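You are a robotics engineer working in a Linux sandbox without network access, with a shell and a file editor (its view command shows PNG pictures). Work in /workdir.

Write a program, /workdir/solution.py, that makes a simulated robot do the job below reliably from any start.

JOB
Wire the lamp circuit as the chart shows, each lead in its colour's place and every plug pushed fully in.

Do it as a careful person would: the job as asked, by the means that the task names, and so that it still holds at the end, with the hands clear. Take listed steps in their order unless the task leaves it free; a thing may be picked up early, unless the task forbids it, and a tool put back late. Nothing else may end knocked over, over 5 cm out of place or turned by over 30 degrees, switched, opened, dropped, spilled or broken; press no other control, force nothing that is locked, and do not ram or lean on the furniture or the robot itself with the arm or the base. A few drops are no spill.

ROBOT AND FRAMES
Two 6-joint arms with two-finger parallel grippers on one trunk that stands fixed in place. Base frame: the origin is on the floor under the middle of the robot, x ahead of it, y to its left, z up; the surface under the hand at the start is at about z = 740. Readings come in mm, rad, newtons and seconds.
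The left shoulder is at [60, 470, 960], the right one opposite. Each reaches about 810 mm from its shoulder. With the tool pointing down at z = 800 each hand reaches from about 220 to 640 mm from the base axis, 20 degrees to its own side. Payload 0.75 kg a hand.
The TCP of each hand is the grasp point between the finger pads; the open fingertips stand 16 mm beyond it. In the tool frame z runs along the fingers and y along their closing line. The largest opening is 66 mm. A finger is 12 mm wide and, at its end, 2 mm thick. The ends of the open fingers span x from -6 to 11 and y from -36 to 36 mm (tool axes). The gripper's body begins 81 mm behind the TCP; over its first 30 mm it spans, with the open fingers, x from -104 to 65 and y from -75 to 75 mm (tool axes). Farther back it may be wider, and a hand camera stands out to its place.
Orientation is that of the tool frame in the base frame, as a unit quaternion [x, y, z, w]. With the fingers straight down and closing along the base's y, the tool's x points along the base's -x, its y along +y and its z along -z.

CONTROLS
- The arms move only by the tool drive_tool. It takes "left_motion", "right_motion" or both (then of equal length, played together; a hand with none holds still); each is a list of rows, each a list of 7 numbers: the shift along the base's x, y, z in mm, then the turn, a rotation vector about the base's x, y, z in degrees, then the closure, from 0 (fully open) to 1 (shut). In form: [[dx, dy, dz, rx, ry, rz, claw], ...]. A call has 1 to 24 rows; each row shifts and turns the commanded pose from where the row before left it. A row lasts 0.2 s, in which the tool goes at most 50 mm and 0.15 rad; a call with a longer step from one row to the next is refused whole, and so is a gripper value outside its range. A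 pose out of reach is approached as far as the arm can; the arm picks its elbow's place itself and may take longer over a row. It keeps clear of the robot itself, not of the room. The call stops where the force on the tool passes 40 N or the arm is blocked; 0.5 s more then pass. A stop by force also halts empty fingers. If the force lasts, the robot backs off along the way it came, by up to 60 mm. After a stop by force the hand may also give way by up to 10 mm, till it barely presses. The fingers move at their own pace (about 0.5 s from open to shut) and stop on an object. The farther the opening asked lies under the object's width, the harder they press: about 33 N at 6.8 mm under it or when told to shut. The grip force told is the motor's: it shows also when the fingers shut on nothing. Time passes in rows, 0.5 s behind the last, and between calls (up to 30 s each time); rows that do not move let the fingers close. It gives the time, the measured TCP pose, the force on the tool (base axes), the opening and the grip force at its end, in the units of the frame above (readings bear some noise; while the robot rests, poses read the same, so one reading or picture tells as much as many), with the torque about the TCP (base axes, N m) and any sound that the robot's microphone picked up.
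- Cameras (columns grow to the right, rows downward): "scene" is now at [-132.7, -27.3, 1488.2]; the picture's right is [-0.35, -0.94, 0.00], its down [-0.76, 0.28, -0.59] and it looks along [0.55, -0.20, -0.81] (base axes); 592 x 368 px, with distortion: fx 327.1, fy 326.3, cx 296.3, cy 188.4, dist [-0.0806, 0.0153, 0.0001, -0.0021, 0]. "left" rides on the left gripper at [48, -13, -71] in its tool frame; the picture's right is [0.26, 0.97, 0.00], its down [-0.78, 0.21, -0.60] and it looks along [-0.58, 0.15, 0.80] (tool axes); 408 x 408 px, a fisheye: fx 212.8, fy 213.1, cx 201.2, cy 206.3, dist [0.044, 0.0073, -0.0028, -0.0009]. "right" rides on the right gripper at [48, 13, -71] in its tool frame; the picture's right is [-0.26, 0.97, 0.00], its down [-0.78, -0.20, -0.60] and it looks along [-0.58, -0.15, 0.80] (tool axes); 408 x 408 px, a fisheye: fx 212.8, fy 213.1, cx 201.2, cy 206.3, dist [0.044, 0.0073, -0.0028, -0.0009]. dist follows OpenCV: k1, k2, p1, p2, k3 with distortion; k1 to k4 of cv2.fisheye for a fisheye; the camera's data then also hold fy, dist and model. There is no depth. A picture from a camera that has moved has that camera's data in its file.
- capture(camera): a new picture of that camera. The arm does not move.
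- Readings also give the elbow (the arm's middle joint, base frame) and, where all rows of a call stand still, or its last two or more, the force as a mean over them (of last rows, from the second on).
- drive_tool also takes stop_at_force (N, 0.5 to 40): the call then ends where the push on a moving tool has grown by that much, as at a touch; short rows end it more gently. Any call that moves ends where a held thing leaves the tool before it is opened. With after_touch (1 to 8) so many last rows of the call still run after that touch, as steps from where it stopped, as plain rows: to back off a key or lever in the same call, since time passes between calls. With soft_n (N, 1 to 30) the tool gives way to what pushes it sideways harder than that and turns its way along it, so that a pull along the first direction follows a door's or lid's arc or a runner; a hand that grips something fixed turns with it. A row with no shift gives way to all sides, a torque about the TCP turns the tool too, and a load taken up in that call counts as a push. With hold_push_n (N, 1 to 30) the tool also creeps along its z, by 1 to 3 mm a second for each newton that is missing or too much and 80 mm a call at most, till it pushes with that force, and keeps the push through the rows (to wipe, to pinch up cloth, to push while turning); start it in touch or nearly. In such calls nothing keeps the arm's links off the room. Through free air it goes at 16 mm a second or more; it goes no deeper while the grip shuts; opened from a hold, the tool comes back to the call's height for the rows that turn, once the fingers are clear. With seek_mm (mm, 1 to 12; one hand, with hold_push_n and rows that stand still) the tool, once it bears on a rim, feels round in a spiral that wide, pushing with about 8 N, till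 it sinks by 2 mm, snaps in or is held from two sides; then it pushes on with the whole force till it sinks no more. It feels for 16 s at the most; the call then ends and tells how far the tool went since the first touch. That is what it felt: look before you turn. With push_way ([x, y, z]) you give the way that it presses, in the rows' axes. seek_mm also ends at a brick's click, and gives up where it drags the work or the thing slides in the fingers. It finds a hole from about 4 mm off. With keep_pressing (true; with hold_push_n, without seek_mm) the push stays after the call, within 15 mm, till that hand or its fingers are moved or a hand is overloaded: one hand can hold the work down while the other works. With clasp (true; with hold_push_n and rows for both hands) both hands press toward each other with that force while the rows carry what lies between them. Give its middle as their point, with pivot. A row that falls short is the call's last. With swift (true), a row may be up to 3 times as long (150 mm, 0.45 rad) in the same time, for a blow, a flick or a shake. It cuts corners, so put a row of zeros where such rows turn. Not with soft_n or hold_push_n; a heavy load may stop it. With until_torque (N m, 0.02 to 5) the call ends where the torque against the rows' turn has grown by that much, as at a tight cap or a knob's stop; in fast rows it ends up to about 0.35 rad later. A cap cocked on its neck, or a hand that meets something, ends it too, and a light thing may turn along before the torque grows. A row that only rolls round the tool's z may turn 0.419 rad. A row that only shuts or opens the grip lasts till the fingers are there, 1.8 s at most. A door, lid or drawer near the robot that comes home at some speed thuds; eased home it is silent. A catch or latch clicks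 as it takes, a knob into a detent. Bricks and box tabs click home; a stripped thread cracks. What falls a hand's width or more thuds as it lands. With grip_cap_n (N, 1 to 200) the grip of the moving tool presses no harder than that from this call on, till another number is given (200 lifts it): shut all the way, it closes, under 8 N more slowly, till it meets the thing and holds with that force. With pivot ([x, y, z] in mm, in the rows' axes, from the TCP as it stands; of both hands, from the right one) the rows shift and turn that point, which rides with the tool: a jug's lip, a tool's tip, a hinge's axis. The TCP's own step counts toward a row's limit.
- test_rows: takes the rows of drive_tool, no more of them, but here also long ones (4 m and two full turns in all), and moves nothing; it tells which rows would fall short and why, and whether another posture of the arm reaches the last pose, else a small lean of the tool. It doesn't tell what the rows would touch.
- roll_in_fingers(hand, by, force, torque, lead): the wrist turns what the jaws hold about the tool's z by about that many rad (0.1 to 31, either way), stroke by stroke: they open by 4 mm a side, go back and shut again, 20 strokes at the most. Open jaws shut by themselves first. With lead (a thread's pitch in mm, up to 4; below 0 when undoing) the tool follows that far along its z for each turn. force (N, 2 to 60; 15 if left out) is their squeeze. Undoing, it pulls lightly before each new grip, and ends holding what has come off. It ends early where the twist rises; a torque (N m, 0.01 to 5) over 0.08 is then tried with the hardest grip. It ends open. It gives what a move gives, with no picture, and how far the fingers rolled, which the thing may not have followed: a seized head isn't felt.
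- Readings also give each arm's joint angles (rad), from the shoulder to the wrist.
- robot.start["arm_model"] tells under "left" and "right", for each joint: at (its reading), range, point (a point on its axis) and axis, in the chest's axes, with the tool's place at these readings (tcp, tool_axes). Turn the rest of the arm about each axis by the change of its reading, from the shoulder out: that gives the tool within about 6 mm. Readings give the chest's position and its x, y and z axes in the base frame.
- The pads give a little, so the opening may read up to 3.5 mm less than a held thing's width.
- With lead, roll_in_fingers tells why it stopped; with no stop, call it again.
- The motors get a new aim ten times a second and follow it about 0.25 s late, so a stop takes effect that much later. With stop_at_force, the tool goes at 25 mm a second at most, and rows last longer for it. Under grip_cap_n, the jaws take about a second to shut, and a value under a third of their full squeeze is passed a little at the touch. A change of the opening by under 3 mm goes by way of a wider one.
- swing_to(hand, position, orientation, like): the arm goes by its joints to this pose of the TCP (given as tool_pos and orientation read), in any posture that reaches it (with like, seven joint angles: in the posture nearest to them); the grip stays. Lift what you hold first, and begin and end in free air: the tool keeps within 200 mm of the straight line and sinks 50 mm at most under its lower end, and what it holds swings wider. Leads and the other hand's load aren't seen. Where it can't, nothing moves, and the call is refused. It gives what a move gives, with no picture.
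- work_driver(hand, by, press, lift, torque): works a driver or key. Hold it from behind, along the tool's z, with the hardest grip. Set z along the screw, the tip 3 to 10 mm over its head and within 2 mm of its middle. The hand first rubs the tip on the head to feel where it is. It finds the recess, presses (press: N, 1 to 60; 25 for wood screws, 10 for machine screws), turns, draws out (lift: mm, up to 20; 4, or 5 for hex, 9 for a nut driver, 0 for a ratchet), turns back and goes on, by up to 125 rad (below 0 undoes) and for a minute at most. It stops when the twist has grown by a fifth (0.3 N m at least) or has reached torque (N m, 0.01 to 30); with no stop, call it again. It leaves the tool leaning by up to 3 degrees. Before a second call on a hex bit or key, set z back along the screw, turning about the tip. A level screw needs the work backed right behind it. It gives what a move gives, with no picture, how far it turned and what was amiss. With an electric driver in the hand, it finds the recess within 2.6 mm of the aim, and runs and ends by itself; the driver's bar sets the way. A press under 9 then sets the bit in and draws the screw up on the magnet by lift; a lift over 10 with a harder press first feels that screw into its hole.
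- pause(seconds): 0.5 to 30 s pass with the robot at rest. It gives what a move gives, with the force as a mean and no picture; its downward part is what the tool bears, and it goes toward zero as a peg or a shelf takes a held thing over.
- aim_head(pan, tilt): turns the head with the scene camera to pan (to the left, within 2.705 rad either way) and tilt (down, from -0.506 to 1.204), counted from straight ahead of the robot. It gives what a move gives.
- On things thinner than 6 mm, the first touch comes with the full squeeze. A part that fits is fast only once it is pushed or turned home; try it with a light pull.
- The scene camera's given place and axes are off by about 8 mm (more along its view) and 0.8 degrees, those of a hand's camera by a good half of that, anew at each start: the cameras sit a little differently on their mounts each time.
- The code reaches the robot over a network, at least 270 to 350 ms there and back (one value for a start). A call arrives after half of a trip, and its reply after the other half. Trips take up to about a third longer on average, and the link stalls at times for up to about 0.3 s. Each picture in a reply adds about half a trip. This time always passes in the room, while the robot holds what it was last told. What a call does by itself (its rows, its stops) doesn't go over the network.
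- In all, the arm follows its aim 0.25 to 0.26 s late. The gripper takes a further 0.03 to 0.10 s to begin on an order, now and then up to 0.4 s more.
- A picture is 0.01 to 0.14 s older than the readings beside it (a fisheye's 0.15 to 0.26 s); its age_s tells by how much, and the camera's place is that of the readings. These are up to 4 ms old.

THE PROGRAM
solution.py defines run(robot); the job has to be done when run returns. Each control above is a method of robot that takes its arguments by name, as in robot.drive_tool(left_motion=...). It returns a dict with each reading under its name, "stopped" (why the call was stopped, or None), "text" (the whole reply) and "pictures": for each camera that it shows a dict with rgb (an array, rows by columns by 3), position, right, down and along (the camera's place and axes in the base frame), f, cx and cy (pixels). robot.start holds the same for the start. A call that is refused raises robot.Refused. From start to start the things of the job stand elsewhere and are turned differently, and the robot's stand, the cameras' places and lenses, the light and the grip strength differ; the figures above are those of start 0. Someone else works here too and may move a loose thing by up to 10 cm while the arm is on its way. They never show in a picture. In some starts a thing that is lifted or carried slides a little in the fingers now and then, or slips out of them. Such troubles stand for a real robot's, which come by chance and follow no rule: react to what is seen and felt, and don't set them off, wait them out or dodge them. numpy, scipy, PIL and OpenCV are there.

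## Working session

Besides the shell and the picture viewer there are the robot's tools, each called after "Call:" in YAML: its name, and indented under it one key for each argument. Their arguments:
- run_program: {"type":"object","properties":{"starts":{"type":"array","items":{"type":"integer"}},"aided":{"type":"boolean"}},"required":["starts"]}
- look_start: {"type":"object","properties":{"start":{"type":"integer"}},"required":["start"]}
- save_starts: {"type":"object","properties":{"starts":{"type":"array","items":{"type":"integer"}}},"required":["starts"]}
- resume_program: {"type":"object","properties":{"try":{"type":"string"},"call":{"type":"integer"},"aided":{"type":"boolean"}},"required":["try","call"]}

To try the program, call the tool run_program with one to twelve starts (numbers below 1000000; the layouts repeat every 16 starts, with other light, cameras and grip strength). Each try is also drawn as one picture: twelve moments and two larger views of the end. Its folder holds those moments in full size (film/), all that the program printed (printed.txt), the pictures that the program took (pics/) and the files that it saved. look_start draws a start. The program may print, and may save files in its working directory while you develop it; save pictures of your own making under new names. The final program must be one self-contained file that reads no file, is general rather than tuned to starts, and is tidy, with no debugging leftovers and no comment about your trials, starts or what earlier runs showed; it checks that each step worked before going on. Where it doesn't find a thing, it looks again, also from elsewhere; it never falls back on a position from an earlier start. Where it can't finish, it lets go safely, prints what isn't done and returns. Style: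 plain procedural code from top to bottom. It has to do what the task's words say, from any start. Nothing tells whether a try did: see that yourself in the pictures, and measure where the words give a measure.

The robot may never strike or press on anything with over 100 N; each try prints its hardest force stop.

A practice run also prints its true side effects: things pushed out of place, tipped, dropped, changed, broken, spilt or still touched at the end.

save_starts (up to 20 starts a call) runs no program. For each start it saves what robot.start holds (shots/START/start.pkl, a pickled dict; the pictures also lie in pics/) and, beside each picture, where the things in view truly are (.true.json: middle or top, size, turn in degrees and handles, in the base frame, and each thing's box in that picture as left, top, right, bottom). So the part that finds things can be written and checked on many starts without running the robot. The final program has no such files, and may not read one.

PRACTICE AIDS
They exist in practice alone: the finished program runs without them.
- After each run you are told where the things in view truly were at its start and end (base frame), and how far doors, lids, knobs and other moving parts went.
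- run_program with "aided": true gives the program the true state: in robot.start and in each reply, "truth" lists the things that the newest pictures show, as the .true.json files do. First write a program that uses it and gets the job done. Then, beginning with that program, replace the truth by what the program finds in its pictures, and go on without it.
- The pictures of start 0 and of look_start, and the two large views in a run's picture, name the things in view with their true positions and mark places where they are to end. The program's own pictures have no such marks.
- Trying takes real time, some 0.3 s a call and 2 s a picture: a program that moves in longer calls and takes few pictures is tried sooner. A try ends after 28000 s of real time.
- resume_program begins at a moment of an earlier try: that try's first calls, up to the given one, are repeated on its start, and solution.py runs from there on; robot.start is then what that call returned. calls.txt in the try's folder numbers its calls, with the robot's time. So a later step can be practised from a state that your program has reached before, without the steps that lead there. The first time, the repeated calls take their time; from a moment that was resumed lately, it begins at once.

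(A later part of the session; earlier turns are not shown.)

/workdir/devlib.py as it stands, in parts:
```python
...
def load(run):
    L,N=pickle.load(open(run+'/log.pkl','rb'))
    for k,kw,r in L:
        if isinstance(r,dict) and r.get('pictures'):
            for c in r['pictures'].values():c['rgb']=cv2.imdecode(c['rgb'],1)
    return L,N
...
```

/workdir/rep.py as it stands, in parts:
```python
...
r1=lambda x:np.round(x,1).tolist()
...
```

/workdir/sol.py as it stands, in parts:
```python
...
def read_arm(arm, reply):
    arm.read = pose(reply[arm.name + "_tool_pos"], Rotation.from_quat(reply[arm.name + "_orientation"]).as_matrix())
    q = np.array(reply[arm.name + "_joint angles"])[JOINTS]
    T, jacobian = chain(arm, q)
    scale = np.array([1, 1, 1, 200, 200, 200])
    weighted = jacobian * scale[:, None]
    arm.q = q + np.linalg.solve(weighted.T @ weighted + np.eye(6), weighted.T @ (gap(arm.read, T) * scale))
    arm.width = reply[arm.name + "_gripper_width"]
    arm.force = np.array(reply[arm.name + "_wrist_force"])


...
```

```bash
cd /workdir; cat parts/c_ring.py parts/d_plug.py
```

```text
def socket_pose(state, socket):
    """Frame of socket (box, 0 for left or 1 for right): at its mouth, x into the box."""
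    box, right = socket
    x, y, yaw = state[48 + 3 * box:51 + 3 * box]
    R = turn([0, 0, yaw])
    return pose(R @ [-BOX_DEPTH / 2, (0.5 - right) * BOXES[box].pitch, SOCKET_HEIGHT] + [x, y, TABLE], R)


def start_estimate(w, middles):
    """One Kalman state for both arms' errors and the boxes' places."""
    w.state = np.r_[np.zeros(48), np.c_[middles, np.zeros(4)].ravel()]
    w.spread = np.diag(np.r_[ARM_SPREAD, ARM_SPREAD, [5, 5, 0.06] * 4] ** 2)
    w.spread[48:, 48:] += np.kron(np.ones((4, 4)), np.diag([20.0, 14.0, 0.0]) ** 2)
    for first, arm in zip((0, 24), w.arms):
        arm.part = slice(first, first + 24)
        arm.errors = w.state[arm.part]
        arm.errors[:6] = JOINT_DROOP
        arm.seen_at = arm.q


def loosen_box(w, box, shift, yaw):
    part = slice(48 + 3 * box, 51 + 3 * box)
    w.spread[part, part] += np.diag([shift, shift, yaw]) ** 2


def ring_template(face, colour, scale, blur):
    n = 2 * int(10.5 * scale) + 1
    span = (np.arange(4 * n) - (4 * n - 1) / 2) / 4 / scale
    zone = np.searchsorted(RING_RADII, np.hypot(*np.meshgrid(span, span)))
    fine = np.float32([(30, 22, 15), (85, 75, 60), colour, (125, 115, 95), face])[zone]
    return cv2.GaussianBlur(cv2.resize(fine, (n, n), interpolation=cv2.INTER_AREA), (0, 0), blur * scale)


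def masked_match(image, weight, template):
    """Normalised correlation over the weighted pixels, and the share of the template that they cover."""
    def slide(a, b):
        return cv2.matchTemplate(np.ascontiguousarray(a, np.float32), np.ascontiguousarray(b, np.float32), cv2.TM_CCORR)

    span = np.linspace(-1, 1, len(template))
    disc = np.float32(np.hypot(*np.meshgrid(span, span)) <= 1.05)
    count = slide(weight, disc) + 1e-3
    both, first, second = 0, 0, 0
    for a, b in zip(np.moveaxis(image - image.mean((0, 1)), 2, 0), np.moveaxis(template - template.mean((0, 1)), 2, 0)):
        sum_a, sum_b = slide(weight * a, disc), slide(weight, disc * b)
        both += slide(weight * a, disc * b) - sum_a * sum_b / count
        first += slide(weight * a * a, disc) - sum_a ** 2 / count
        second += slide(weight, disc * b * b) - sum_b ** 2 / count
    return both / np.sqrt(np.maximum(first * second, 1e4)), count / disc.sum()


def find_ring(camera, eye, mask, frame, socket, reach):
    """Pixel of a socket's ring within reach (mm) of the frame, with the match's quality; None if not there."""
    box = BOXES[socket[0]]
    scale, least = (1.5, 0.8) if reach > 12 else (3, 0.25 if reach < 6 else 0.6)
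    span = np.arange(-int((12 + reach) * scale), int((12 + reach) * scale) + 1) / scale
    y, z = np.meshgrid(span, span)
    uv = pixels(camera, eye, carry(frame, np.stack([0 * y, y, z], -1)))
    patch, weight = sample(camera["image"], uv), sample(mask, uv)
    blur = 0.9 * np.linalg.norm(frame[:3, 3] - eye[:3, 3]) / camera["f"]
    best = None
    for size in (0.8, 0.9, 1, 1.1, 1.22) if reach > 12 else (1,):
        template = ring_template(box.face, box.rings[socket[1]], scale * size, blur)
        score, share = masked_match(patch, weight, template)
        i, j = np.unravel_index(np.where(share > least, score, -1)[1:-1, 1:-1].argmax(), np.subtract(score.shape, 2))
        around = score[i:i + 3, j:j + 3]
        if around[1, 1] < around.max() or share[i + 1, j + 1] <= least or around[1, 1] < (best[1] if best else 0.75):
            continue
        slope = np.array([around[1, 2] - around[1, 0], around[2, 1] - around[0, 1]]) / 2
        twist = (around[2, 2] + around[0, 0] - around[0, 2] - around[2, 0]) / 4
        bend = np.array([[around[1] @ [1, -2, 1], twist], [twist, around[:, 1] @ [1, -2, 1]]])
        spot = span[np.array([j, i]) + 1 + len(template) // 2] - np.clip(np.linalg.solve(bend, slope), -1, 1) / scale
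        best = pixels(camera, eye, carry(frame, np.r_[0, spot])), around[1, 1], share[i + 1, j + 1]
    return best


def sight_model(w, arm, camera, socket):
    """Where the estimate puts a socket in the picture, and how that changes with the state."""
    def predict(state):
        return pixels(camera, true_pose(arm, arm.q, state[arm.part]) @ arm.mount, socket_pose(state, socket)[:3, 3])

    uv, slopes = predict(w.state), np.zeros((2, len(w.state)))
    for i in np.r_[arm.part, 48 + 3 * socket[0]:51 + 3 * socket[0]]:
        slopes[:, i] = (predict(w.state + 1e-4 * (np.arange(len(w.state)) == i)) - uv) / 1e-4
    return uv, slopes


def sight_sockets(w, arm, camera, mask, sockets):
    """Correct the estimate by the rings in a hand's picture; gives the sockets that were seen."""
    joints = np.arange(arm.part.start, arm.part.start + 6)
    w.spread[joints, joints] += (0.0004 + 0.004 * np.minimum(np.abs(arm.q - arm.seen_at), 0.3)) ** 2
    arm.seen_at = arm.q
    seen = []
    for socket in sorted(sockets, key=lambda s: BOXES[s[0]].rings[s[1]] != RED):
        eye, frame = tool(arm) @ arm.mount, socket_pose(w.state, socket)
        ray = frame[:3, 3] - eye[:3, 3]
        distance = np.linalg.norm(ray)
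        if distance > 300 or ray @ frame[:3, 0] < 0.48 * distance or ray @ eye[:3, 2] < 0.5 * distance:
            continue
        uv, slopes = sight_model(w, arm, camera, socket)
        doubt = slopes @ w.spread @ slopes.T
        reach = 2 + 3.5 * np.sqrt(np.linalg.eigvalsh(doubt)[1]) * distance / camera["f"]
        red = BOXES[socket[0]].rings[socket[1]] == RED
        ring = find_ring(camera, eye, mask, frame, socket, min(reach, 75 if red else 24)) if red or reach < 42 else None
        if ring is None:
            continue
        noise = np.eye(2) * ((0.2 + 1.5 * max(0, 0.92 - ring[1])) / ring[2] + 0.01 * reach) ** 2
        if (ring[0] - uv) @ np.linalg.solve(doubt + noise + np.eye(2) * 0.25, ring[0] - uv) > 20:
            continue
        before = w.state.copy()
        for _ in range(3 if reach > 8 else 1):
            uv, slopes = sight_model(w, arm, camera, socket)
            gain = w.spread @ slopes.T @ np.linalg.inv(slopes @ w.spread @ slopes.T + noise)
            w.state[:] = before + gain @ (ring[0] - uv + slopes @ (w.state - before))
        w.spread -= gain @ slopes @ w.spread
        seen.append(socket)
    return seen


def sight_seated(w, socket, plug):
    """Correct the estimate of a box by a plug that sticks in it."""
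    frame, first = socket_pose(w.state, socket), 48 + 3 * socket[0]
    lever = frame[:2, 3] - w.state[first:first + 2]
    slopes = np.zeros((3, len(w.state)))
    slopes[:, first:first + 3] = [[1, 0, -lever[1]], [0, 1, lever[0]], [0, 0, 1]]
    gain = w.spread @ slopes.T @ np.linalg.inv(slopes @ w.spread @ slopes.T + np.diag([4, 1.5, 0.025]) ** 2)
    w.state += gain @ np.r_[(carry(plug, [-PIN, 0, 0]) - frame[:3, 3])[:2], heading_of(plug) - heading_of(frame)]
    w.spread -= gain @ slopes @ w.spread


def ramp(value, low, high):
    return np.clip((value - low) / (high - low), 0, 1)


def likeness(tint, colour):
    """0 to 1 for how much pixels, given as log ratios to the wood, look like a lead of this colour."""
    warm, yellow, light = tint[..., 0] - tint[..., 1], tint[..., 1] - tint[..., 2], tint.mean(-1)
    if colour == "red":
        return ramp(warm, 0.25, 0.55)
    if colour == "yellow":
        return ramp(yellow, 0.2, 0.5) * ramp(warm, 0.45, 0.25)
    if colour == "blue":
        return ramp(warm + yellow, -0.6, -1.0)
    return ramp(light, -0.45, -0.8) * ramp(warm, 0.35, 0.15) * ramp(warm + yellow, -1.05, -0.8) * ramp(yellow, 0.45, 0.25)


def wood_tint(view, points):
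    """The picture as log ratios to the wood at these points of the table."""
    uv = pixels(view.camera, view.eye, points)
    colours = sample(view.camera["log"], uv)
    wooden = (sample(view.mask, uv) > 0.5) & (colours[..., 0] - colours[..., 2] > 0.3)
    return view.camera["log"] - np.median(colours[wooden] if wooden.any() else colours[0], 0)


def solid(sections):
    """Corners of a bar with rounded square sections, in the plug's frame: at its tip, x along the pin."""
    angles = np.radians(np.add.outer([0, 90, 180, 270], [1, 30, 60, 89]).ravel())
    ways = np.c_[np.cos(angles), np.sin(angles)]
    return np.vstack([np.c_[np.full(16, -back), np.sign(ways) * (half - radius) + ways * radius]
                      for back, half, radius in sections])


def plug_outline(camera, eye, mask, plug, with_pin):
    """Visible points of a plug's outline, their pixels and outward normals, and the part that each is on."""
    hulls, rows = [], []
    for part, sections in enumerate(PLUG):
        corners = solid(sections)
        uv = pixels(camera, eye, carry(plug, corners))
        order = cv2.convexHull(uv.astype(np.float32), returnPoints=False)[:, 0]
        hulls.append(uv[order].astype(np.float32))
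        loop = np.c_[corners, uv][np.r_[order, order[0]]]
        length = np.r_[0, np.linalg.norm(np.diff(loop[:, 3:], axis=0), axis=1).cumsum()]
        at = np.arange(0, length[-1], 1.0 if part == 0 else 1.5)
        points = np.transpose([np.interp(at, length, column) for column in loop.T[:3]])
        uv = pixels(camera, eye, carry(plug, points))
        normals = (np.roll(uv, -1, 0) - np.roll(uv, 1, 0))[:, ::-1] * [1, -1]
        rows.append(np.c_[points, uv, normals / np.linalg.norm(normals, axis=1)[:, None], np.full(len(at), part)])
    rows = np.vstack(rows[0 if with_pin else 1:3])
    beyond = rows[:, 3:5] + 2 * rows[:, 5:7]
    free = [all(cv2.pointPolygonTest(hull, tuple(b), True) < -1 for hull in hulls) for b in beyond]
    rows = rows[np.array(free) & (sample(mask, rows[None, :, 3:5])[0] > 0.99)]
    return rows[:, :3], rows[:, 3:5], rows[:, 5:7], rows[:, 7].astype(int)


def against_wood(camera, colour):
    """A picture that rises from a part of this colour to the wood around it."""
    image = camera["image"]
    if colour == "black":
        return 0.8 * np.ptp(image, axis=2) + 0.3 * image.mean(2)
    return image / (image.sum(2, keepdims=True) + 30) * 300 @ np.float32(AGAINST_WOOD[colour])


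def fit_plug(camera, eye, mask, colour, guess, spread, with_pin=True):
    """Pose of a plug near the guess, from its outline against the wood, and the share of the outline that fits."""
    def place(v):
        return guess @ pose([-30, 0, 0]) @ pose(v[:3] * spread[:3], turn(v[3:] * spread[3:])) @ pose([30, 0, 0])

    images = [against_wood(camera, "pin"), against_wood(camera, colour)]
    v = np.zeros(6)
    for reach in (7, 5, 3, 2.5, 2.5):
        points, uv, normals, parts = plug_outline(camera, eye, mask, place(v), with_pin)
        if len(points) < 20:
            return guess, 0.0
        (pin, pin_clear), (edge, clear) = [trace_edges(image, uv, normals, reach, 2.5) for image in images]
        edge, clear = np.where(parts[:, None] == 0, pin, edge), np.where(parts == 0, pin_clear & (reach < 4), clear)

        slopes = np.transpose([((pixels(camera, eye, carry(place(v + 0.01 * e), points)) - uv) * normals).sum(1) / 0.01
                               for e in np.eye(6)])[clear]
        wanted = (((edge - uv) * normals).sum(1) - np.where(parts == 0, HALO["pin"], HALO[colour]))[clear]
        change = np.zeros(6)
        for scale in np.geomspace(reach, 0.25 * reach, 6):
            weights = 0.5 / (scale ** 2 + (wanted - slopes @ change) ** 2)
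            change = np.linalg.solve(slopes.T * weights @ slopes + np.eye(6), slopes.T * weights @ wanted - v)
        v = v + change
    return place(v), (np.abs(wanted - slopes @ change) < 0.9).sum() / len(points)


def lying(x, y, heading):
    """Pose of a plug whose body's middle lies there on the table."""
    return pose([x, y, TABLE + 6], turn([0, 0, heading])) @ pose([30, 0, 0])


def middle(plug):
    return carry(plug, [-30, 0, 0])


def level(plug):
    return lying(*middle(plug)[:2], heading_of(plug))


def opening_at(ahead):
    return OPENING if ahead < 50 else 17.0


def plug_kernels(headings, cell):
    """For each heading, weights that favour a plug's body and relief on bare table."""
    x, y = np.meshgrid(*[np.arange(-22, 23) * cell] * 2, indexing="ij")
    kernels = []
    for heading in headings:
        a, b = x * np.cos(heading) + y * np.sin(heading), np.abs(y * np.cos(heading) - x * np.sin(heading))
        zones = [(1.0, (np.abs(a) < 14) & (b < 5.5)), (0.3, (np.abs(a + 24) < 7) & (b < 2.5)),
                 (-1.0, (np.abs(a) < 20) & (np.abs(b - 14) < 3)), (-0.4, (np.abs(a - 26) < 6) & (b < 7)),
                 (-0.3, (np.abs(a + 27) < 5) & (np.abs(b - 8) < 2.5))]
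        kernels.append(sum(gain * zone / zone.sum() for gain, zone in zones).ravel())
    return np.float32(kernels)


def spot_plugs(view, colour, xs, ys):
    """Rough poses of what look like plugs of one colour on this part of the table, with their scores."""
    cell, headings = 1.5, np.radians(np.arange(-180, 180, 10))
    grid = table_grid(np.arange(*xs, cell), np.arange(*ys, cell), TABLE + 7)
    uv = pixels(view.camera, view.eye, grid)
    like = np.float32(likeness(sample(wood_tint(view, grid), uv), colour) * (sample(view.mask, uv) > 0.5))
    spots = cv2.blur(like, (5, 5)) - cv2.blur(like, (25, 25)) > 0.35
    scores = sliding_window_view(np.pad(like, 22), (45, 45))[spots].reshape(-1, 45 * 45) @ plug_kernels(headings, cell).T
    places, plugs = grid[spots], []
    while len(scores) and scores.max() > 0.5:
        spot, heading = np.unravel_index(scores.argmax(), scores.shape)
        plugs.append((lying(*places[spot, :2], headings[heading]), scores.max()))
        scores[np.all(np.abs(carry(np.linalg.inv(plugs[-1][0]), places) + [35, 0, 0]) < [40, 11, 10], axis=1)] = 0
    return plugs


def best_fit(view, eye, colour, guesses, spread, with_pin=True):
    fits = [fit_plug(view.camera, eye, view.mask, colour, guess, spread, with_pin) for guess in guesses]
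    return max(fits, key=lambda fit: fit[1])


def find_plugs(view, colour):
    """Poses of the plugs of one colour that lie on the table, wholly in a hand's picture."""
    plugs = []
    for guess, score in spot_plugs(view, colour, view.eye[0, 3] + [-130, 210], view.eye[1, 3] + [-190, 190]):
        if score > 0.65:
            guesses = guess, lying(*middle(guess)[:2], heading_of(guess) + np.pi)
            plug, share = best_fit(view, view.eye, colour, guesses, LYING_SPREAD)
            axis = pixels(view.camera, view.eye, carry(plug, np.linspace([-12, 0, 0], [-55, 0, 0], 8)))
            if share > 0.5 and sample(view.mask, axis[None]).min() > 0.5:
                plugs.append(plug)
    return plugs


def other_leads(view, colour, plug):
    """1 where the picture shows a lead of another colour, on the wood around this plug."""
    tint = wood_tint(view, carry(plug, table_grid(np.arange(-100, 20, 3), np.arange(-60, 61, 3), -6)))
    likes = {other: likeness(tint, other) for other in COLOURS}
    likes["black"] *= ramp(tint[..., 0] - tint[..., 2], -0.2, -0.35)
    return np.float32(np.max([likes[other] for other in COLOURS if other != colour], 0) * view.mask)


def crowding(view, colour, plug):
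    """For each of the handles, the share of the fingers' landing place that other leads take up in a hand's picture."""
    others = cv2.morphologyEx(other_leads(view, colour, plug), cv2.MORPH_OPEN, np.ones((3, 3), np.uint8))
    shares = []
    for ahead in HANDLES:
        half = opening_at(ahead) / 2 + 4
        landing = np.vstack([table_grid(np.arange(-7, 14) - ahead, np.linspace(-half, half, 31), z) for z in (-3, 6)])
        shares.append(sample(others, pixels(view.camera, view.eye, carry(plug, landing))).mean())
    return np.array(shares)


def bare_pin(view, plug, socket):
    """How much (mm) of a plug's pin is still outside its socket, from where the ring shows beside the body."""
    free, box = view.mask.copy(), BOXES[socket[0]]
    for sections in PLUG[1:]:
        cover(free, view.camera, view.eye, carry(plug, solid(sections)[::2]))
    free = cv2.erode(free, np.ones((3, 3), np.uint8))
    template = ring_template(box.face, box.rings[socket[1]], 3, 0.5)
    y, z = np.meshgrid(np.arange(-34, 35) / 3, np.arange(-31, 32) / 3)
    lengths, scores = np.arange(-3, 10, 0.5), []
    for length in lengths:
        uv = pixels(view.camera, view.eye, carry(plug, np.stack([0 * y + length - PIN, y, z], -1)))
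        scores.append(masked_match(sample(view.camera["image"], uv), sample(free, uv), template)[0].max())
    return lengths[np.argmax(scores)] if max(scores) > 0.5 else 0.0
```

```bash
cd /workdir; cat parts/e_plan.py parts/dev.py; cat res.py rep.py pics_of.py box_moves.py devlib.py
```

```text
def box_pose(w, box):
    x, y, yaw = w.state[48 + 3 * box:51 + 3 * box]
    return pose([x, y, TABLE], turn([0, 0, yaw]))


def box_corners(box, margin):
    return np.array([[x * (BOX_DEPTH / 2 + margin), y * (BOXES[box].width / 2 + margin), z]
                     for x in (-1, 1) for y in (-1, 1) for z in (0, BOXES[box].height)])


def clearance(w, goal, width):
    """Least distance of the gripper at this pose from the boxes and from the robot's deck."""
    fingers = [finger_point(width, side, depth, front, True)
               for side in (1, -1) for depth in range(0, 96, 12) for front in (True, False)]
    body = [[x, side * y, z] for side in (1, -1)
            for x, y, z in ((-104, 30, -81), (-70, 30, -81), (-40, 75, -81), (40, 75, -81), (70, 30, -90))]
    points = carry(goal, fingers + body)
    least = np.maximum(points[:, 0] - DECK[0], points[:, 2] - DECK[1]).min()
    for box in range(4):
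        beyond = np.abs(carry(np.linalg.inv(box_pose(w, box)), points)) - box_corners(box, 0)[-1]
        least = min(least, beyond.max(1).min())
    return least


def strain(w, arm, goal, width=OPENING):
    """How awkward a tool pose is for an arm: over 100 where it is out of the question."""
    room = clearance(w, goal, width)
    q = joints_for(arm, goal, WORK_POSTURE, arm.errors) if room > 3 else None
    if q is None or q[2] < 0.55 or q[4] < 0.15 or np.any(q < arm.limits[:, 0] + 0.06) or np.any(q > arm.limits[:, 1] - 0.06):
        return 1000.0
    return (np.maximum([(q[1] - 1.0) / 0.1, (1.1 - q[2]) / 0.3, (0.5 - q[4]) / 0.15, (10 - room) / 4], 0) ** 2).sum()


def grip_pose(tilt, ahead):
    """Tool pose in the frame of a lying plug, with the fingertips on the table on both sides of it."""
    lean = np.radians(tilt)
    return pose([-ahead, 0, 16 * np.cos(lean) + 7.5 * np.sin(lean) - 6], hand_axes(0, tilt))


def best_roll(w, arm, socket, grip):
    """Strain and turn about the pin with which an arm best pushes a plug, held so, into a socket."""
    frame, options = socket_pose(w.state, socket), []
    for degrees in (0, 10, 20, 30):
        roll = pose(axes=turn([-arm.side * np.radians(degrees), 0, 0]))
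        options.append(((degrees / 15) ** 2 + strain(w, arm, frame @ pose([PIN, 0, 0]) @ roll @ grip), degrees, roll))
    return min(options)[::2]


def pin_hidden(arm, grip):
    """How far (mm) the line from the camera to the pin's far side cuts into the nearer finger."""
    cut = 0
    for x, y, z in np.linspace(np.linalg.inv(grip)[:3, 3], arm.mount[:3, 3], 40):
        front, rear = [finger_point(12, 1, 16 - z, edge, False) for edge in (True, False)]
        if front[0] < x < rear[0]:
            cut = max(cut, abs(y) + 1.5 - rear[1])
    return cut


def plan_grip(w, plug, socket):
    """Cost, arm and grip with which to take a lying plug to its socket."""
    options = []
    for arm in w.arms:
        for rank, (tilt, ahead) in enumerate(GRIPS):
            grip = grip_pose(tilt, ahead)
            cost = 0.2 * rank + pin_hidden(arm, grip) + strain(w, arm, plug @ grip)
            if cost < 100:
                cost += best_roll(w, arm, socket, grip)[0] + 2 * w.missed.count((socket, arm.name)) + 0.5 * arm.parked
            options.append((cost, arm, grip))
    return min(options, key=lambda option: option[0])


def hindrance(w, socket, colour, plug):
    """0 to 1 for how much the cable that is to hang from a socket would be in the way of a plug of this colour."""
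    if w.chart[socket] == colour:
        return 0.0
    ends = [socket_pose(w.state, other)[:2, 3] for other in SOCKETS if w.chart[other] == w.chart[socket]]
    mouth = socket_pose(w.state, socket)[:2, 3]
    half = np.mean(ends, 0)[1] - mouth[1]
    corners = mouth + [[-40, 0], [-100, 0], [-125, 30 * np.sign(half)], [-125, half]]
    cable = np.linspace(corners[:-1], corners[1:], 20)
    return ramp(np.linalg.norm(cable - carry(plug, [-34, 0, 0])[:2], axis=2).min(), 40, 22)


def free_places(w, scene, colour, plug, ahead):
    """Places near a plug where it would lie clear of the other leads, now and later; the best first."""
    others = other_leads(scene, colour, plug)
    mouths = np.array([socket_pose(w.state, socket)[:2, 3] for socket in SOCKETS])
    around, options = table_grid(np.arange(-66, 0, 2), np.arange(-30, 31, 2), -3), []
    for x, y, _ in table_grid(np.arange(-72, 73, 8), np.arange(-72, 73, 8), 0).reshape(-1, 3) + middle(plug):
        place, face = lying(x, y, 0), mouths[np.abs(mouths[:, 1] - y).argmin(), 0]
        distance = np.linalg.norm(middle(place) - middle(plug))
        if 295 < x < face - 56 and mouths[-1, 1] - 60 < y < mouths[0, 1] + 40 and distance > 15:
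            way = np.linspace(carry(plug, [-ahead, 0, -3]), carry(place, [-ahead, 0, -3]), 50)[None, 8:]
            cost = (25 * sample(others, pixels(scene.camera, scene.eye, carry(place, around))).mean()
                    + 0.7 * sample(others, pixels(scene.camera, scene.eye, way)).max() + distance / 200
                    + 2 * max(hindrance(w, socket, colour, place) for socket in SOCKETS if socket not in w.seated))
            options.append((cost, place))
    return [place for cost, place in sorted(options, key=lambda option: option[0])]


def plan_move(w, scene, job, plug, crowd):
    """Arm, grip and place with which to move a plug to where it is easier to take; None if there are none."""
    for handle in np.argsort(crowd + 0.003 * np.arange(len(HANDLES))):
        grips = [(arm, grip_pose(tilt, HANDLES[handle]), abs(tilt - 20) / 15 + 0.5 * arm.parked)
                 for arm in w.arms for tilt in (20, 5, 32, 45)]
        grips = [(cost + strain(w, arm, plug @ grip), arm, grip) for arm, grip, cost in grips]
        grips = [option for option in grips if option[0] < 100]
        for place in free_places(w, scene, job.colour, plug, HANDLES[handle])[:20] if grips else []:
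            options = [(cost + strain(w, arm, place @ grip), arm, grip) for cost, arm, grip in grips]
            cost, arm, grip = min(options, key=lambda option: option[0])
            if cost < 100 and plan_grip(w, place, job.socket)[0] < 100:
                return arm, grip, place
    return None


def plan(w, scene, job, plug, crowd, aside):
    """Arm and grip for a plug, with a place for it where it can't go straight to its socket; None if there is no way."""
    if not aside and crowd[0] < CROWDED:
        cost, arm, grip = plan_grip(w, plug, job.socket)
        if cost < 100:
            return arm, grip, None
    return plan_move(w, scene, job, plug, crowd)


import pickle as _pickle, traceback as _tb, time as _time
LOG = []
def _pack(r):
    r = dict(r)
    if r.get('pictures'):
        r['pictures'] = {k: dict(c, rgb=cv2.imencode('.png', c['rgb'])[1]) for k, c in r['pictures'].items()}
    return r
class _Rec:
    def __init__(s, robot):
        s.r = robot; s.start = robot.start; s.Refused = robot.Refused; LOG.append(('start', {}, _pack(robot.start)))
    def __getattr__(s, name):
        def call(**kw):
            try: r = getattr(s.r, name)(**kw)
            except s.Refused as e:
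                LOG.append((name, kw, str(e))); raise
            LOG.append((name, kw, _pack(r))); return r
        return call
NOTES = []
def note(tag, **kw): NOTES.append((len(LOG) - 1, tag, kw))
_run = run
def run(robot):
    t = _time.process_time()
    try: _run(_Rec(robot))
    except Exception: print(_tb.format_exc()[-900:])
    _pickle.dump((LOG, NOTES), open('log.pkl', 'wb')); print('cpu', round(_time.process_time() - t))
from rep import *
for run in sys.argv[1:]:
    L,N=load('runs/'+run);n=-1;out=[];mv=0
    for i,t,k in N:
        if t=='plan':n+=1;p=(n,i,k['colour'],k['socket']);pk=0;arm='-';seat=[];asd='*'*k['aside']
        if t=='aim':arm=k['arm'][0]
        if t=='poke':pk+=1
        if t=='survey':mv=max(mv,np.linalg.norm(k['moved'],axis=1).max())
        if t=='seat':tt=truetip(L,i,*p[2:]);seat.append('%s/%.0f'%('?' if tt is None else '%.0f'%(16.5-tt[0][0]),k['bare'])+'~'*int(k['share']<0.35))
        if t=='result':out.append('%d:%d %s%d%d%s%s %s%s %s'%(p[0],p[1],p[2][:3],*p[3],arm,asd,k['result'],'(%d)'%pk if pk>1 else '',','.join(seat).replace('-0','0')))
    print(run,len(L),'mv%.0f'%mv,' | '.join(out))
from devlib import *
from sol import *
import sys
NM=('switch box','battery supply','ammeter','lamp box')
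def tr(L,i):
    for j in range(i,-1,-1):
        if isinstance(L[j][2],dict) and L[j][2].get('truth'): return L[j][2]['truth']
def truetip(L,i,col,s):
    T=tr(L,i)
    if T is None: return None
    T=T['things'] if isinstance(T,dict) else T
    b=[t for t in T if t['name']==NM[s[0]]];P=[t for t in T if t['name']==col+' banana plug']
    if not b or not P:return None
    st=np.zeros(60);st[48+3*s[0]:51+3*s[0]]=b[0]['centre'][:2]+[np.radians(b[0]['yaw']+90)];F=socket_pose(st,s)
    p=min(P,key=lambda t:np.linalg.norm(F[:3,3]-[25,0,0]-t['centre']));h=np.radians(p['yaw']+90)
    return carry(np.linalg.inv(F),p['centre']+29.5*np.array([np.cos(h),np.sin(h),0])).round(1),p['yaw']-b[0]['yaw'],b[0]['centre'][:2]+[b[0]['yaw']+90]
def relsock(L,i,col,s):
    t=truetip(L,i,col,s)
    return '' if t is None else 'true tip %s yaw %d box %s'%t
r1=lambda x:np.round(x,1).tolist()
ph=lambda p:None if p is None else r1(np.r_[middle(p),np.degrees(heading_of(p))])
gr=lambda g:(round(np.degrees(np.arcsin(g[0,2]))),-g[0,3])
if __name__=='__main__':
    L,N=load('runs/'+sys.argv[1]);want=[int(a) for a in sys.argv[2:]];n=-1;col=None
    for i,tag,k in N:
        if tag=='plan':n+=1;col,s=k['colour'],k['socket']
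        if n not in want:continue
        if tag=='plan':print('==',n,i,col,s,k['aside'],ph(k['plug']))
        elif tag=='aim':print(' aim',k['arm'],k['way'] and (gr(k['way'][0]),ph(k['way'][1])))
        elif tag=='way':print(' way',k['arm'],gr(k['grip']),ph(k['place']))
        elif tag=='look':print('  look',i,k['seen'],r1(socket_pose(k['state'],s)[:2,3]),relsock(L,i,col,s) if k['held'] is not None or k['tool'][2,3]>780 else '')
        elif tag=='hover':print(' hover',ph(k['plug']),np.round(k['crowd'],3).tolist())
        elif tag=='down':print(' down',r1(k['e']),r1(k['rot']*57.3),r1(k['f']))
        elif tag=='fit':print(' fit %.2f'%k['share'],ph(k['plug']),np.round(k['crowd'],3).tolist())
        elif tag=='shut':print(' shut',k['width'],r1(k['held'][:3,3]))
        elif tag=='held':print(' held %.2f'%k['share'],r1((np.linalg.inv(k['before'])@k['held'])[:3,3]),r1(gap(np.linalg.inv(k['before'])@k['held'],np.eye(4))[3:]*57.3))
        elif tag=='run':print(' run',k['before'],r1(k['e']),r1(k['f']),r1(k['rot']*57.3) if k['before']<1 else '')
        elif tag=='push':print(' push d%.1f f%.1f'%(k['depth'],k['felt']),r1(k['side']),r1(k['f']),L[i][2]['stopped'] or '')
        elif tag=='seat':print(' seat %.2f bare %.1f'%(k['share'],k['bare']),ph(k['plug']),r1(k['off']*[1,1,1,57,57,57]))
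        elif tag=='regrip':print(' regrip',r1(k['off']*[1,1,1,57,57,57]))
        elif tag=='survey':print(' survey',i,r1(k['moved'].ravel()))
        else:print(' ',tag,i,{a:(np.round(b,2).tolist() if isinstance(b,(np.ndarray,float)) else b) for a,b in k.items()})
from devlib import *
import sys
# usage: pics_of.py cols run:a-b run:a-b ...
ims=[];cache={}
for spec in sys.argv[2:]:
    run,rng=spec.split(':');a,b=map(int,(rng.split('-')*2)[:2])
    if run not in cache:cache[run]=load('runs/'+run)[0]
    L=cache[run]
    for i in range(a,min(b+1,len(L))):
        m,kw,r=L[i]
        if m=='capture':
            im=r['pictures'][kw['camera']]['rgb']
            im=im[::-1,::-1] if kw['camera']!='scene' else cv2.resize(im[90:294,170:410],(408,347),interpolation=cv2.INTER_CUBIC)
            im=np.ascontiguousarray(im);cv2.putText(im,run[4:]+' '+str(i),(3,14),0,0.5,(255,255,255),1);ims.append(im)
grid(ims,int(sys.argv[1]))
from rep import *
L,N=load('runs/'+sys.argv[1]);last={}
tags={}
for i,t,k in N:tags.setdefault(i,[]).append(t+(' '+k['result'] if t=='result' else ''))
for i,(m,kw,r) in enumerate(L):
    if isinstance(r,dict) and r.get('truth'):
        T=r['truth'];T=T['things'] if isinstance(T,dict) else T
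        for t in T:
            if t['name'] in NM:
                if t['name'] in last and np.linalg.norm(np.subtract(t['centre'],last[t['name']][1]))>float(sys.argv[2]):print(t['name'],last[t['name']],i,t['centre'],t['yaw'],tags.get(i))
                last[t['name']]=(i,t['centre'])
print([(i,k['result']) for i,t,k in N if t=='result'])
import pickle,numpy as np,cv2,glob,json
np.set_printoptions(precision=2,suppress=True,linewidth=220)
def load(run):
    L,N=pickle.load(open(run+'/log.pkl','rb'))
    for k,kw,r in L:
        if isinstance(r,dict) and r.get('pictures'):
            for c in r['pictures'].values():c['rgb']=cv2.imdecode(c['rgb'],1)
    return L,N
def truth(st):
    out=[]
    for f in('scene','left','right'):
        for t in json.load(open(f'shots/{st%16}/pics/000_{f}.true.json'))['things']:
            if not any(o['name']==t['name'] and np.linalg.norm(np.subtract(o['centre'],t['centre']))<5 for o in out):out.append(t)
    return out
def prep(c):
    c['image']=c['rgb'].astype(np.float32);c['log']=np.log(c['image']+10);return c
def grid(ims,cols,f='tmp/a.png'):
    h=max(i.shape[0] for i in ims);w=max(i.shape[1] for i in ims)
    ims=[cv2.copyMakeBorder(i,0,h-i.shape[0],0,w-i.shape[1],0) for i in ims]
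    while len(ims)%cols: ims.append(ims[0]*0)
    cv2.imwrite(f,np.vstack([np.hstack(ims[i:i+cols]) for i in range(0,len(ims),cols)])[:,:,::-1])
```

```bash
cd /workdir; python3 res.py 015_start0 015_start1 015_start15 015_start2 015_start3 015_start4 015_start6 015_start7
```

```text
015_start0 540 mv3 0:36 red01l in -1/0,-1/0 | 1:87 red10l in(3) -1/-2,-1/-2 | 2:165 blu21r in -1/-2,-1/-2 | 3:213 blu30r in(2) 0/-2,0/-2 | 4:274 yel00l in 0/0,0/0 | 5:321 bla11r in(3) 0/-2,0/-2 | 6:408 yel20r in 6/5,0/-1 | 7:460 bla31r in(3) 0/0,0/0
015_start1 612 mv21 0:36 red01l in 0/0,0/0 | 1:83 red10l in -1/-2,-1/-2 | 2:130 blu21r in 0/-2,0/0 | 3:183 blu30r in -1/-2,-1/-2 | 4:243 yel00l in 0/0,0/0 | 5:296 bla31r in(5) -1/0,-1/0 | 6:411 bla11l* moved  | 7:429 yel20l in 0/-1,0/-2 | 8:474 bla11r no way  | 9:482 bla11r no way  | 10:484 bla11l* no way  | 11:489 bla11l no way  | 12:494 bla11l moved  | 13:518 bla11r* moved  | 14:538 bla11r moved  | 15:561 bla11l in 0/-2,0/-2
015_start15 708 mv7 0:38 red01l in -1/0,-1/0 | 1:90 red10r missed(3) 6/7~ | 2:177 blu21r in 4/3,1/0 | 3:247 blu30r in 0/-2,-1/-2 | 4:317 yel00l in 0/0,0/0 | 5:369 bla31r in -1/0,0/0 | 6:442 red10r no way  | 7:447 red10r* no way  | 8:452 red10l no way  | 9:457 bla11r* moved  | 10:478 yel20r in 8/9,5/3,3/0 | 11:570 bla11r in 6/8,4/4,-1/-2 | 12:659 red10r no way  | 13:664 red10l* no way  | 14:669 red10l no way  | 15:674 red10r no way  | 16:679 red10l* no way  | 17:684 red10r no way  | 18:689 red10r no way  | 19:694 red10l* no way  | 20:699 red10r no way  | 21:704 red10l no way 
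015_start2 826 mv11 0:40 red01l in -1/0,-1/0 | 1:89 red10l in(2) -1/-2,-1/-2 | 2:162 blu21r moved  | 3:180 blu30r in 0/-2,0/-2 | 4:227 yel00l in -1/0,-1/-1 | 5:281 bla31r in 0/0,0/0 | 6:330 blu21r in(2) 0/-2,0/0 | 7:403 bla11l* moved  | 8:423 yel20l in 0/0,0/-3 | 9:472 bla11l missed(7)  | 10:637 bla11l missed(4)  | 11:754 bla11l* no way  | 12:759 bla11l missed  | 13:782 bla11l no way  | 14:787 bla11l* no way  | 15:792 bla11l no way  | 16:797 bla11l no way  | 17:802 bla11l* no way  | 18:807 bla11l no way  | 19:812 bla11l no way  | 20:817 bla11l* no way  | 21:822 bla11l no way 
015_start3 514 mv6 0:32 red01l in 0/0,0/-1 | 1:81 red10l in 0/-2,-1/-2 | 2:126 blu21r in(5) 0/0,0/0 | 3:256 blu30r in -1/-1,0/-1 | 4:304 yel00l in 0/-2,0/0 | 5:350 bla31r in 0/1,0/1 | 6:396 yel20r in 0/0,0/0 | 7:444 bla11r no way  | 8:446 bla11l no way  | 9:451 bla11r* no way  | 10:453 bla11l no way  | 11:458 bla11l no way  | 12:463 bla11l* no way  | 13:468 bla11r no way  | 14:470 bla11r no way  | 15:475 bla11l* no way  | 16:480 bla11r no way  | 17:485 bla11r no way  | 18:492 bla11r* no way  | 19:500 bla11r no way  | 20:505 bla11l no way  | 21:510 bla11r* no way 
015_start4 598 mv7 0:36 red01l in 0/0,0/0 | 1:86 red10l in(2) 0/-2,-1/-2 | 2:152 blu21r in -1/-1,-1/-1 | 3:201 blu30r in -1/-2,-1/-1 | 4:249 yel00l in(2) 0/0,0/0 | 5:320 bla31r in(2) 0/0,0/0 | 6:385 yel20r in(2) 0/-2,0/-2 | 7:450 bla11l no way  | 8:455 bla11r no way  | 9:457 bla11r* moved  | 10:476 bla11l in(5) 3/2,1/0
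015_start6 537 mv8 0:34 red01l in(2) 0/0,0/0 | 1:96 red10l no way  | 2:101 blu21r in(2) 0/-1,0/-2 | 3:176 blu30r in -1/-2,-1/-2 | 4:228 yel00l in 2/0,0/0 | 5:289 bla31r in 0/0,0/0 | 6:336 red10l in -1/-2,-1/-2 | 7:386 bla11r* moved  | 8:405 yel20r in 0/0,0/-2 | 9:456 bla11r no way  | 10:458 bla11r in(2) -1/-3,-1/0
015_start7 468 mv9 0:32 red01l in 0/0,0/-1 | 1:82 red10l in(2) -1/-2,-1/-2 | 2:150 blu21r in -1/0,0/0 | 3:199 blu30r in(2) -1/-2,-1/-1 | 4:259 yel00l in 0/0,-1/-1 | 5:307 yel20r in 0/-2,0/0 | 6:356 bla11r in(2) 0/-2,0/-1 | 7:421 bla31r in 0/1,0/1
```

```bash
cd /workdir; python3 rep.py 015_start15 1 | tail -45; python3 pics_of.py 4 015_start15:160-177
```

```text
 run -2 [-1.3, -0.5, -0.1] [-6.0, -8.1, 1.6] [0.2, -4.5, 0.0]
  look 131 [(1, 0), (0, 0)] [447.4, 31.1] true tip [-1.5  0.5 -2. ] yaw 1 box [500.0, 5.0, 0.0]
 push d3.0 f0.9 [2.4, 0.7, -0.4] [-0.9, -0.2, 0.7] 
 push d3.1 f1.3 [2.5, 3.0, -1.2] [-1.3, 0.2, 0.1] 
 push d3.3 f6.4 [2.7, 3.2, -1.2] [-6.4, -4.2, 1.7] 
 push d3.4 f11.4 [2.8, 4.0, -1.3] [-11.4, -5.5, 2.9] 
  poke 136 {'at': [-0.44, -1.13], 'went_in': np.False_}
  look 139 [(1, 0)] [447.4, 31.2] true tip [-72.5   0.   20. ] yaw 0 box [500.0, 5.0, 0.0]
 held 0.71 [0.2, 0.2, -2.3] [-0.2, 2.1, 0.3]
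  stage 139 {'askew': 2.29, 'step': 6.0, 'seen': True}
 run 50 [-4.4, -3.5, -5.5] [-5.3, -8.7, 1.3] 
 run 35 [1.0, 0.6, 0.2] [-5.4, -8.9, 0.6] 
 run 24 [0.0, -0.2, -1.2] [-5.5, -9.6, 0.4] 
  look 143 [(1, 0), (0, 0)] [447.5, 31.2] true tip [-26.5   6.    9. ] yaw 0 box [500.0, 5.0, 0.0]
 held 0.67 [-0.3, -0.0, 0.9] [-0.2, -0.5, -0.1]
 run 14 [-0.4, 0.4, -0.4] [-6.3, -7.8, 1.6] 
  look 145 [(1, 0), (0, 0)] [447.5, 31.1] true tip [-17.5   2.    8. ] yaw 0 box [500.0, 5.0, 0.0]
 held 0.75 [-0.5, 0.1, 0.8] [-0.3, 0.1, -0.1]
 run 8 [0.5, -0.5, -0.9] [-6.1, -8.8, 1.7] 
  look 147 [(1, 0), (0, 0)] [447.5, 31.2] true tip [-10.5  -1.    7. ] yaw 0 box [500.0, 5.0, 0.0]
 held 0.77 [-0.4, 0.1, 0.8] [-0.3, -0.3, 0.0]
 run 3 [-0.5, 0.4, -0.8] [-6.0, -9.1, 0.8] 
 run -2 [-0.0, 0.4, -0.1] [-6.9, -9.0, 1.2] [-0.9, 2.2, 0.7]
  look 150 [(1, 0), (0, 0)] [447.4, 31.2] true tip [-0.5  0.   3. ] yaw 0 box [500.0, 5.0, 0.0]
 push d4.6 f0.0 [2.7, -0.3, -0.5] [0.8, -1.7, 0.9] 
 push d7.6 f2.4 [5.7, -0.3, -1.2] [-2.4, -1.7, 0.8] 
 push d10.5 f4.5 [8.6, 0.2, -1.3] [-4.5, -0.2, -0.8] 
 push d13.3 f8.0 [11.4, 0.1, -1.2] [-8.0, -1.0, 0.5] 
 push d13.8 f13.3 [11.9, 0.6, -1.3] [-13.3, -4.6, 2.3] 
 push d15.0 f13.9 [13.1, 0.9, -1.1] [-13.9, 1.8, 1.0] 
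 push d15.4 f18.0 [13.6, 1.0, -1.4] [-18.0, -2.9, 0.9] 
 push d16.5 f16.0 [14.6, 1.7, -1.3] [-16.0, 4.7, 0.0] 
 push d16.2 f0.0 [14.4, -0.1, -1.3] [1.0, -1.7, -2.8] 
 push d15.7 f0.0 [14.2, 1.2, -3.9] [5.7, -13.7, 7.1] 
 push d15.6 f0.0 [14.1, 1.7, -4.5] [3.0, -18.1, 8.3] 
 push d15.5 f0.0 [14.0, 1.8, -4.6] [4.5, -17.2, 8.4] 
 push d15.5 f0.0 [14.0, 1.8, -4.7] [3.9, -16.4, 9.2] 
 push d15.5 f0.0 [14.0, 1.9, -4.7] [4.3, -15.7, 8.2] 
  poke 165 {'at': [0.46, 0.11], 'went_in': np.True_}
  look 167 [] [447.4, 31.2] true tip [10.1 -0.1  0. ] yaw -10 box [500.0, 5.0, 0.0]
 seat 0.00 bare 7.0 [426.7, 32.8, 782.0, -0.4] [-60.5, 44.9, -14.2, -3.0, 7.5, 6.5]
 regrip [-71.8, -2.6, -16.8, -0.9, 3.7, 6.1]
  look 174 [] [447.4, 31.2] true tip [ 9.5  1.  -1. ] yaw 2 box [500.0, 5.0, 0.0]
  result 174 {'result': 'missed'}
 survey 177 [0.2, -3.7, -2.1, -0.7, 0.1, 0.7, -0.1, 3.5]
```

View /workdir/tmp/a.png

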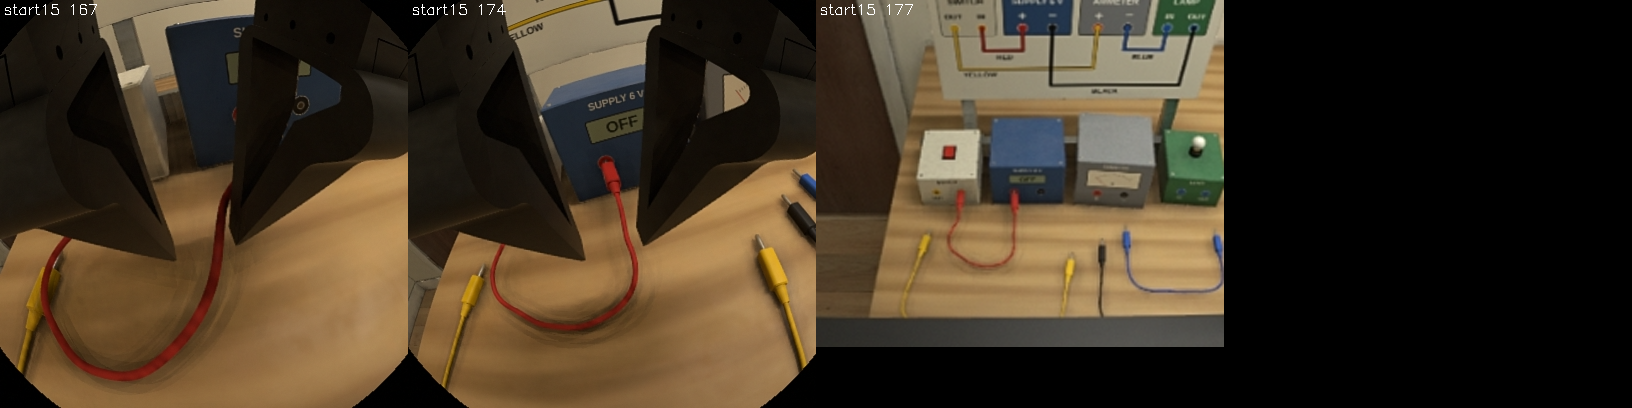

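```bash
cd /workdir; cat > calls.py <<'E'
from rep import *
L,N=load('runs/'+sys.argv[1]);a,b=map(int,sys.argv[2].split('-'));arm=sys.argv[3]
for i in range(a,b+1):
    m,kw,r=L[i]
    rows=kw.get(arm+'_motion')
    s=''
    if rows is not None:s='n%d sum %s cl %.2f'%(len(rows),r1(np.sum(rows,0)[:6]),rows[-1][6])
    if isinstance(r,str):print(i,m,r);continue
    print(i,m[:5],s,'|',r1(r.get(arm+'_tool_pos',[0])),np.round(r.get(arm+'_joint angles',[0]),2).tolist(),r1(r.get(arm+'_wrist_force',[0])),r.get(arm+'_gripper_width'),r.get('stopped') or '')
    if len(sys.argv)>4:print('    ',r['text'][:int(sys.argv[4])].replace('\n',' / '))
E
python3 calls.py 015_start15 150-172 right; python3 calls.py 015_start15 160-160 right 600;  python3 calls.py 015_start15 165-166 right 600
```

```text
150 captu  | [0] [0] [0] None 
151 drive n1 sum [5.7, -1.1, 0.3, 0.0, -0.1, -0.1] cl 1.00 | [413.1, 18.7, 793.8] [1.0, 0.93, 0.0, 1.0, -0.18, 0.99, 1.07] [-6.1, -10.7, 2.1] 10.8 
152 drive n1 sum [2.6, -0.3, -0.4, 0.0, 0.0, 0.0] cl 1.00 | [416.1, 18.8, 793.1] [0.99, 0.94, 0.0, 0.99, -0.18, 1.0, 1.06] [-9.3, -10.7, 2.0] 10.8 
153 drive n4 sum [20.4, -10.9, 2.4, 0.0, -0.8, -1.5] cl 1.00 | [418.9, 19.3, 793.1] [0.99, 0.95, 0.0, 0.97, -0.18, 1.0, 1.05] [-11.4, -9.2, 0.4] 10.8 
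154 drive n2 sum [10.1, -4.7, 1.2, -0.0, -0.3, -0.6] cl 1.00 | [421.7, 19.2, 793.1] [0.98, 0.96, 0.0, 0.95, -0.17, 1.01, 1.04] [-14.9, -10.0, 1.7] 10.8 
155 drive n3 sum [14.9, -8.8, 2.1, -0.0, -0.6, -1.1] cl 1.00 | [422.2, 19.7, 793.1] [0.98, 0.96, 0.0, 0.94, -0.17, 1.02, 1.04] [-20.2, -13.6, 3.5] 10.8 
156 drive n4 sum [18.6, -13.2, 3.2, -0.1, -0.9, -1.6] cl 1.00 | [423.4, 20.0, 793.3] [0.98, 0.96, 0.0, 0.93, -0.17, 1.02, 1.04] [-20.8, -7.2, 2.2] 10.8 
157 drive n1 sum [3.1, -1.5, 0.5, -0.0, -0.1, -0.2] cl 1.00 | [423.8, 20.1, 793.0] [0.98, 0.97, 0.0, 0.93, -0.17, 1.02, 1.04] [-24.9, -11.9, 2.1] 10.8 
158 drive n3 sum [10.8, -8.3, 1.7, -0.1, -0.5, -1.0] cl 1.00 | [424.9, 20.8, 793.1] [0.98, 0.97, 0.0, 0.92, -0.17, 1.03, 1.04] [-22.9, -4.3, 1.2] 10.8 
159 drive n1 sum [-2.2, 3.0, -0.5, 0.0, 0.2, 0.3] cl 1.00 | [424.6, 19.0, 793.1] [0.98, 0.97, 0.0, 0.93, -0.17, 1.03, 1.04] [-5.9, -10.7, -1.6] 10.8 
160 drive n12 sum [-55.5, 38.6, -9.6, 0.2, 2.7, 4.9] cl 1.00 | [424.3, 20.4, 790.7] [0.98, 1.0, 0.0, 0.87, -0.16, 1.08, 1.04] [-1.2, -22.7, 8.3] 11.1 
161 drive n1 sum [-0.1, 0.9, -1.8, -0.0, -0.0, -0.0] cl 1.00 | [424.2, 21.0, 790.1] [0.98, 1.0, 0.0, 0.86, -0.16, 1.09, 1.04] [-3.9, -27.1, 9.5] 11.2 
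162 drive n1 sum [-0.1, 0.4, -0.4, -0.0, -0.0, -0.0] cl 1.00 | [424.1, 21.1, 790.0] [0.98, 1.0, 0.0, 0.86, -0.16, 1.09, 1.04] [-2.4, -26.2, 9.6] 11.2 
163 drive n1 sum [-0.1, 0.1, -0.1, -0.0, -0.0, -0.0] cl 1.00 | [424.1, 21.1, 789.9] [0.98, 1.0, 0.0, 0.86, -0.16, 1.09, 1.04] [-3.0, -25.4, 10.4] 11.2 
164 drive n1 sum [0.0, 0.0, -0.1, -0.0, -0.0, -0.0] cl 1.00 | [424.1, 21.2, 789.9] [0.98, 1.0, 0.0, 0.86, -0.16, 1.09, 1.04] [-2.6, -24.7, 9.4] 11.2 
165 drive n2 sum [-15.4, 7.2, -2.9, -1.7, 2.2, 0.6] cl 1.00 | [424.0, 21.9, 789.7] [0.98, 1.04, 0.0, 0.78, -0.15, 1.16, 1.04] [0.3, -26.5, 9.2] 11.3 
166 drive n3 sum [0.0, 0.0, 0.0, 0.0, 0.0, 0.0] cl 0.62 | [357.1, 65.8, 780.4] [1.09, 1.06, 0.0, 0.76, -0.1, 1.16, 1.03] [-5.3, -15.2, 1.9] 25.7 
167 captu  | [0] [0] [0] None 
168 drive n2 sum [-3.2, -1.8, 10.5, 2.8, -4.3, -1.4] cl 0.62 | [353.1, 63.5, 778.2] [1.12, 1.0, 0.0, 0.92, -0.17, 1.02, 1.1] [7.2, 11.6, -3.8] 25.7 
169 drive n2 sum [4.4, -45.6, -4.9, 0.0, 0.0, 0.0] cl 0.62 | [352.0, 23.2, 776.8] [1.08, 0.85, 0.0, 1.21, -0.17, 0.86, 1.1] [5.1, 9.8, -3.0] 25.1 
170 drive n1 sum [0.6, -6.0, -0.7, 0.0, 0.0, 0.0] cl 0.62 | [350.2, 17.8, 776.4] [1.08, 0.83, 0.0, 1.25, -0.18, 0.84, 1.1] [4.4, 9.6, -3.6] 25.1 
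171 drive n4 sum [0, 0, 0, 0, 0, 0] cl 1.00 | [350.6, 16.2, 776.2] [1.08, 0.83, 0.0, 1.26, -0.17, 0.83, 1.09] [3.1, 4.5, -0.1] 2.0 
172 drive n3 sum [0.0, 0.0, 0.0, 0.0, 0.0, 0.0] cl 0.62 | [349.6, 17.1, 776.3] [1.08, 0.83, 0.0, 1.26, -0.17, 0.83, 1.09] [-1.4, -1.2, -0.5] 25.0 
160 drive n12 sum [-55.5, 38.6, -9.6, 0.2, 2.7, 4.9] cl 1.00 | [424.3, 20.4, 790.7] [0.98, 1.0, 0.0, 0.87, -0.16, 1.08, 1.04] [-1.2, -22.7, 8.3] 11.1 
     time_s: 244.3 / left_tool_pos: [299.6, 450.4, 1011.1] / left_orientation: [-0.009, 1.0, 0.011, -0.014] / left_wrist_force: [0.5, 0.2, 0.5] / left_moment: [-0.01, -0.05, 0.01] / left_gripper_width: 24.9 / left_finger_force: 0.1 / left_joint angles: [0.096, -0.358, 0.0, 2.1, -0.017, 1.431, 0.117] / left_elbow: [8.8, 474.6, 1262.2] / right_tool_pos: [424.3, 20.4, 790.7] / right_orientation: [-0.002, 0.993, 0.04, 0.114] / right_wrist_force: [-1.2, -22.7, 8.3] / right_moment: [-0.26, -0.23, -0.4] / right_gripper_width: 11.1 / right_finger_force: 25.7 / right_joint angles: [0.979, 1.0, 0.0, 0.866, -0.162, 1.084, 1.037] / right_elb
165 drive n2 sum [-15.4, 7.2, -2.9, -1.7, 2.2, 0.6] cl 1.00 | [424.0, 21.9, 789.7] [0.98, 1.04, 0.0, 0.78, -0.15, 1.16, 1.04] [0.3, -26.5, 9.2] 11.3 
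     time_s: 249.6 / left_tool_pos: [299.6, 450.4, 1011.1] / left_orientation: [-0.009, 1.0, 0.011, -0.014] / left_wrist_force: [-0.6, 0.2, 0.3] / left_moment: [0.02, -0.04, 0.02] / left_gripper_width: 24.9 / left_finger_force: 0.1 / left_joint angles: [0.096, -0.358, 0.0, 2.1, -0.017, 1.431, 0.117] / left_elbow: [8.8, 474.6, 1262.2] / right_tool_pos: [424.0, 21.9, 789.7] / right_orientation: [0.004, 0.994, 0.027, 0.103] / right_wrist_force: [0.3, -26.5, 9.2] / right_moment: [-0.11, -0.42, -0.35] / right_gripper_width: 11.3 / right_finger_force: 26.0 / right_joint angles: [0.979, 1.042, 0.0, 0.78, -0.152, 1.164, 1.037] / right_el
166 drive n3 sum [0.0, 0.0, 0.0, 0.0, 0.0, 0.0] cl 0.62 | [357.1, 65.8, 780.4] [1.09, 1.06, 0.0, 0.76, -0.1, 1.16, 1.03] [-5.3, -15.2, 1.9] 25.7 
     time_s: 251.2 / left_tool_pos: [299.6, 450.4, 1011.1] / left_orientation: [-0.009, 1.0, 0.011, -0.014] / left_wrist_force: [0.2, 0.2, 0.1] / left_mean force: [0.16, -0.43, -0.2] / left_moment: [0.0, -0.03, 0.03] / left_gripper_width: 24.9 / left_finger_force: 0.0 / left_joint angles: [0.096, -0.358, 0.0, 2.1, -0.017, 1.431, 0.117] / left_elbow: [8.8, 474.6, 1262.2] / right_tool_pos: [357.1, 65.8, 780.4] / right_orientation: [-0.048, 0.995, 0.044, 0.078] / right_wrist_force: [-5.3, -15.2, 1.9] / right_mean force: [-3.39, -15.65, 3.03] / right_moment: [0.03, -0.05, -0.06] / right_gripper_width: 25.7 / right_finger_force: 0.2 / r
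```

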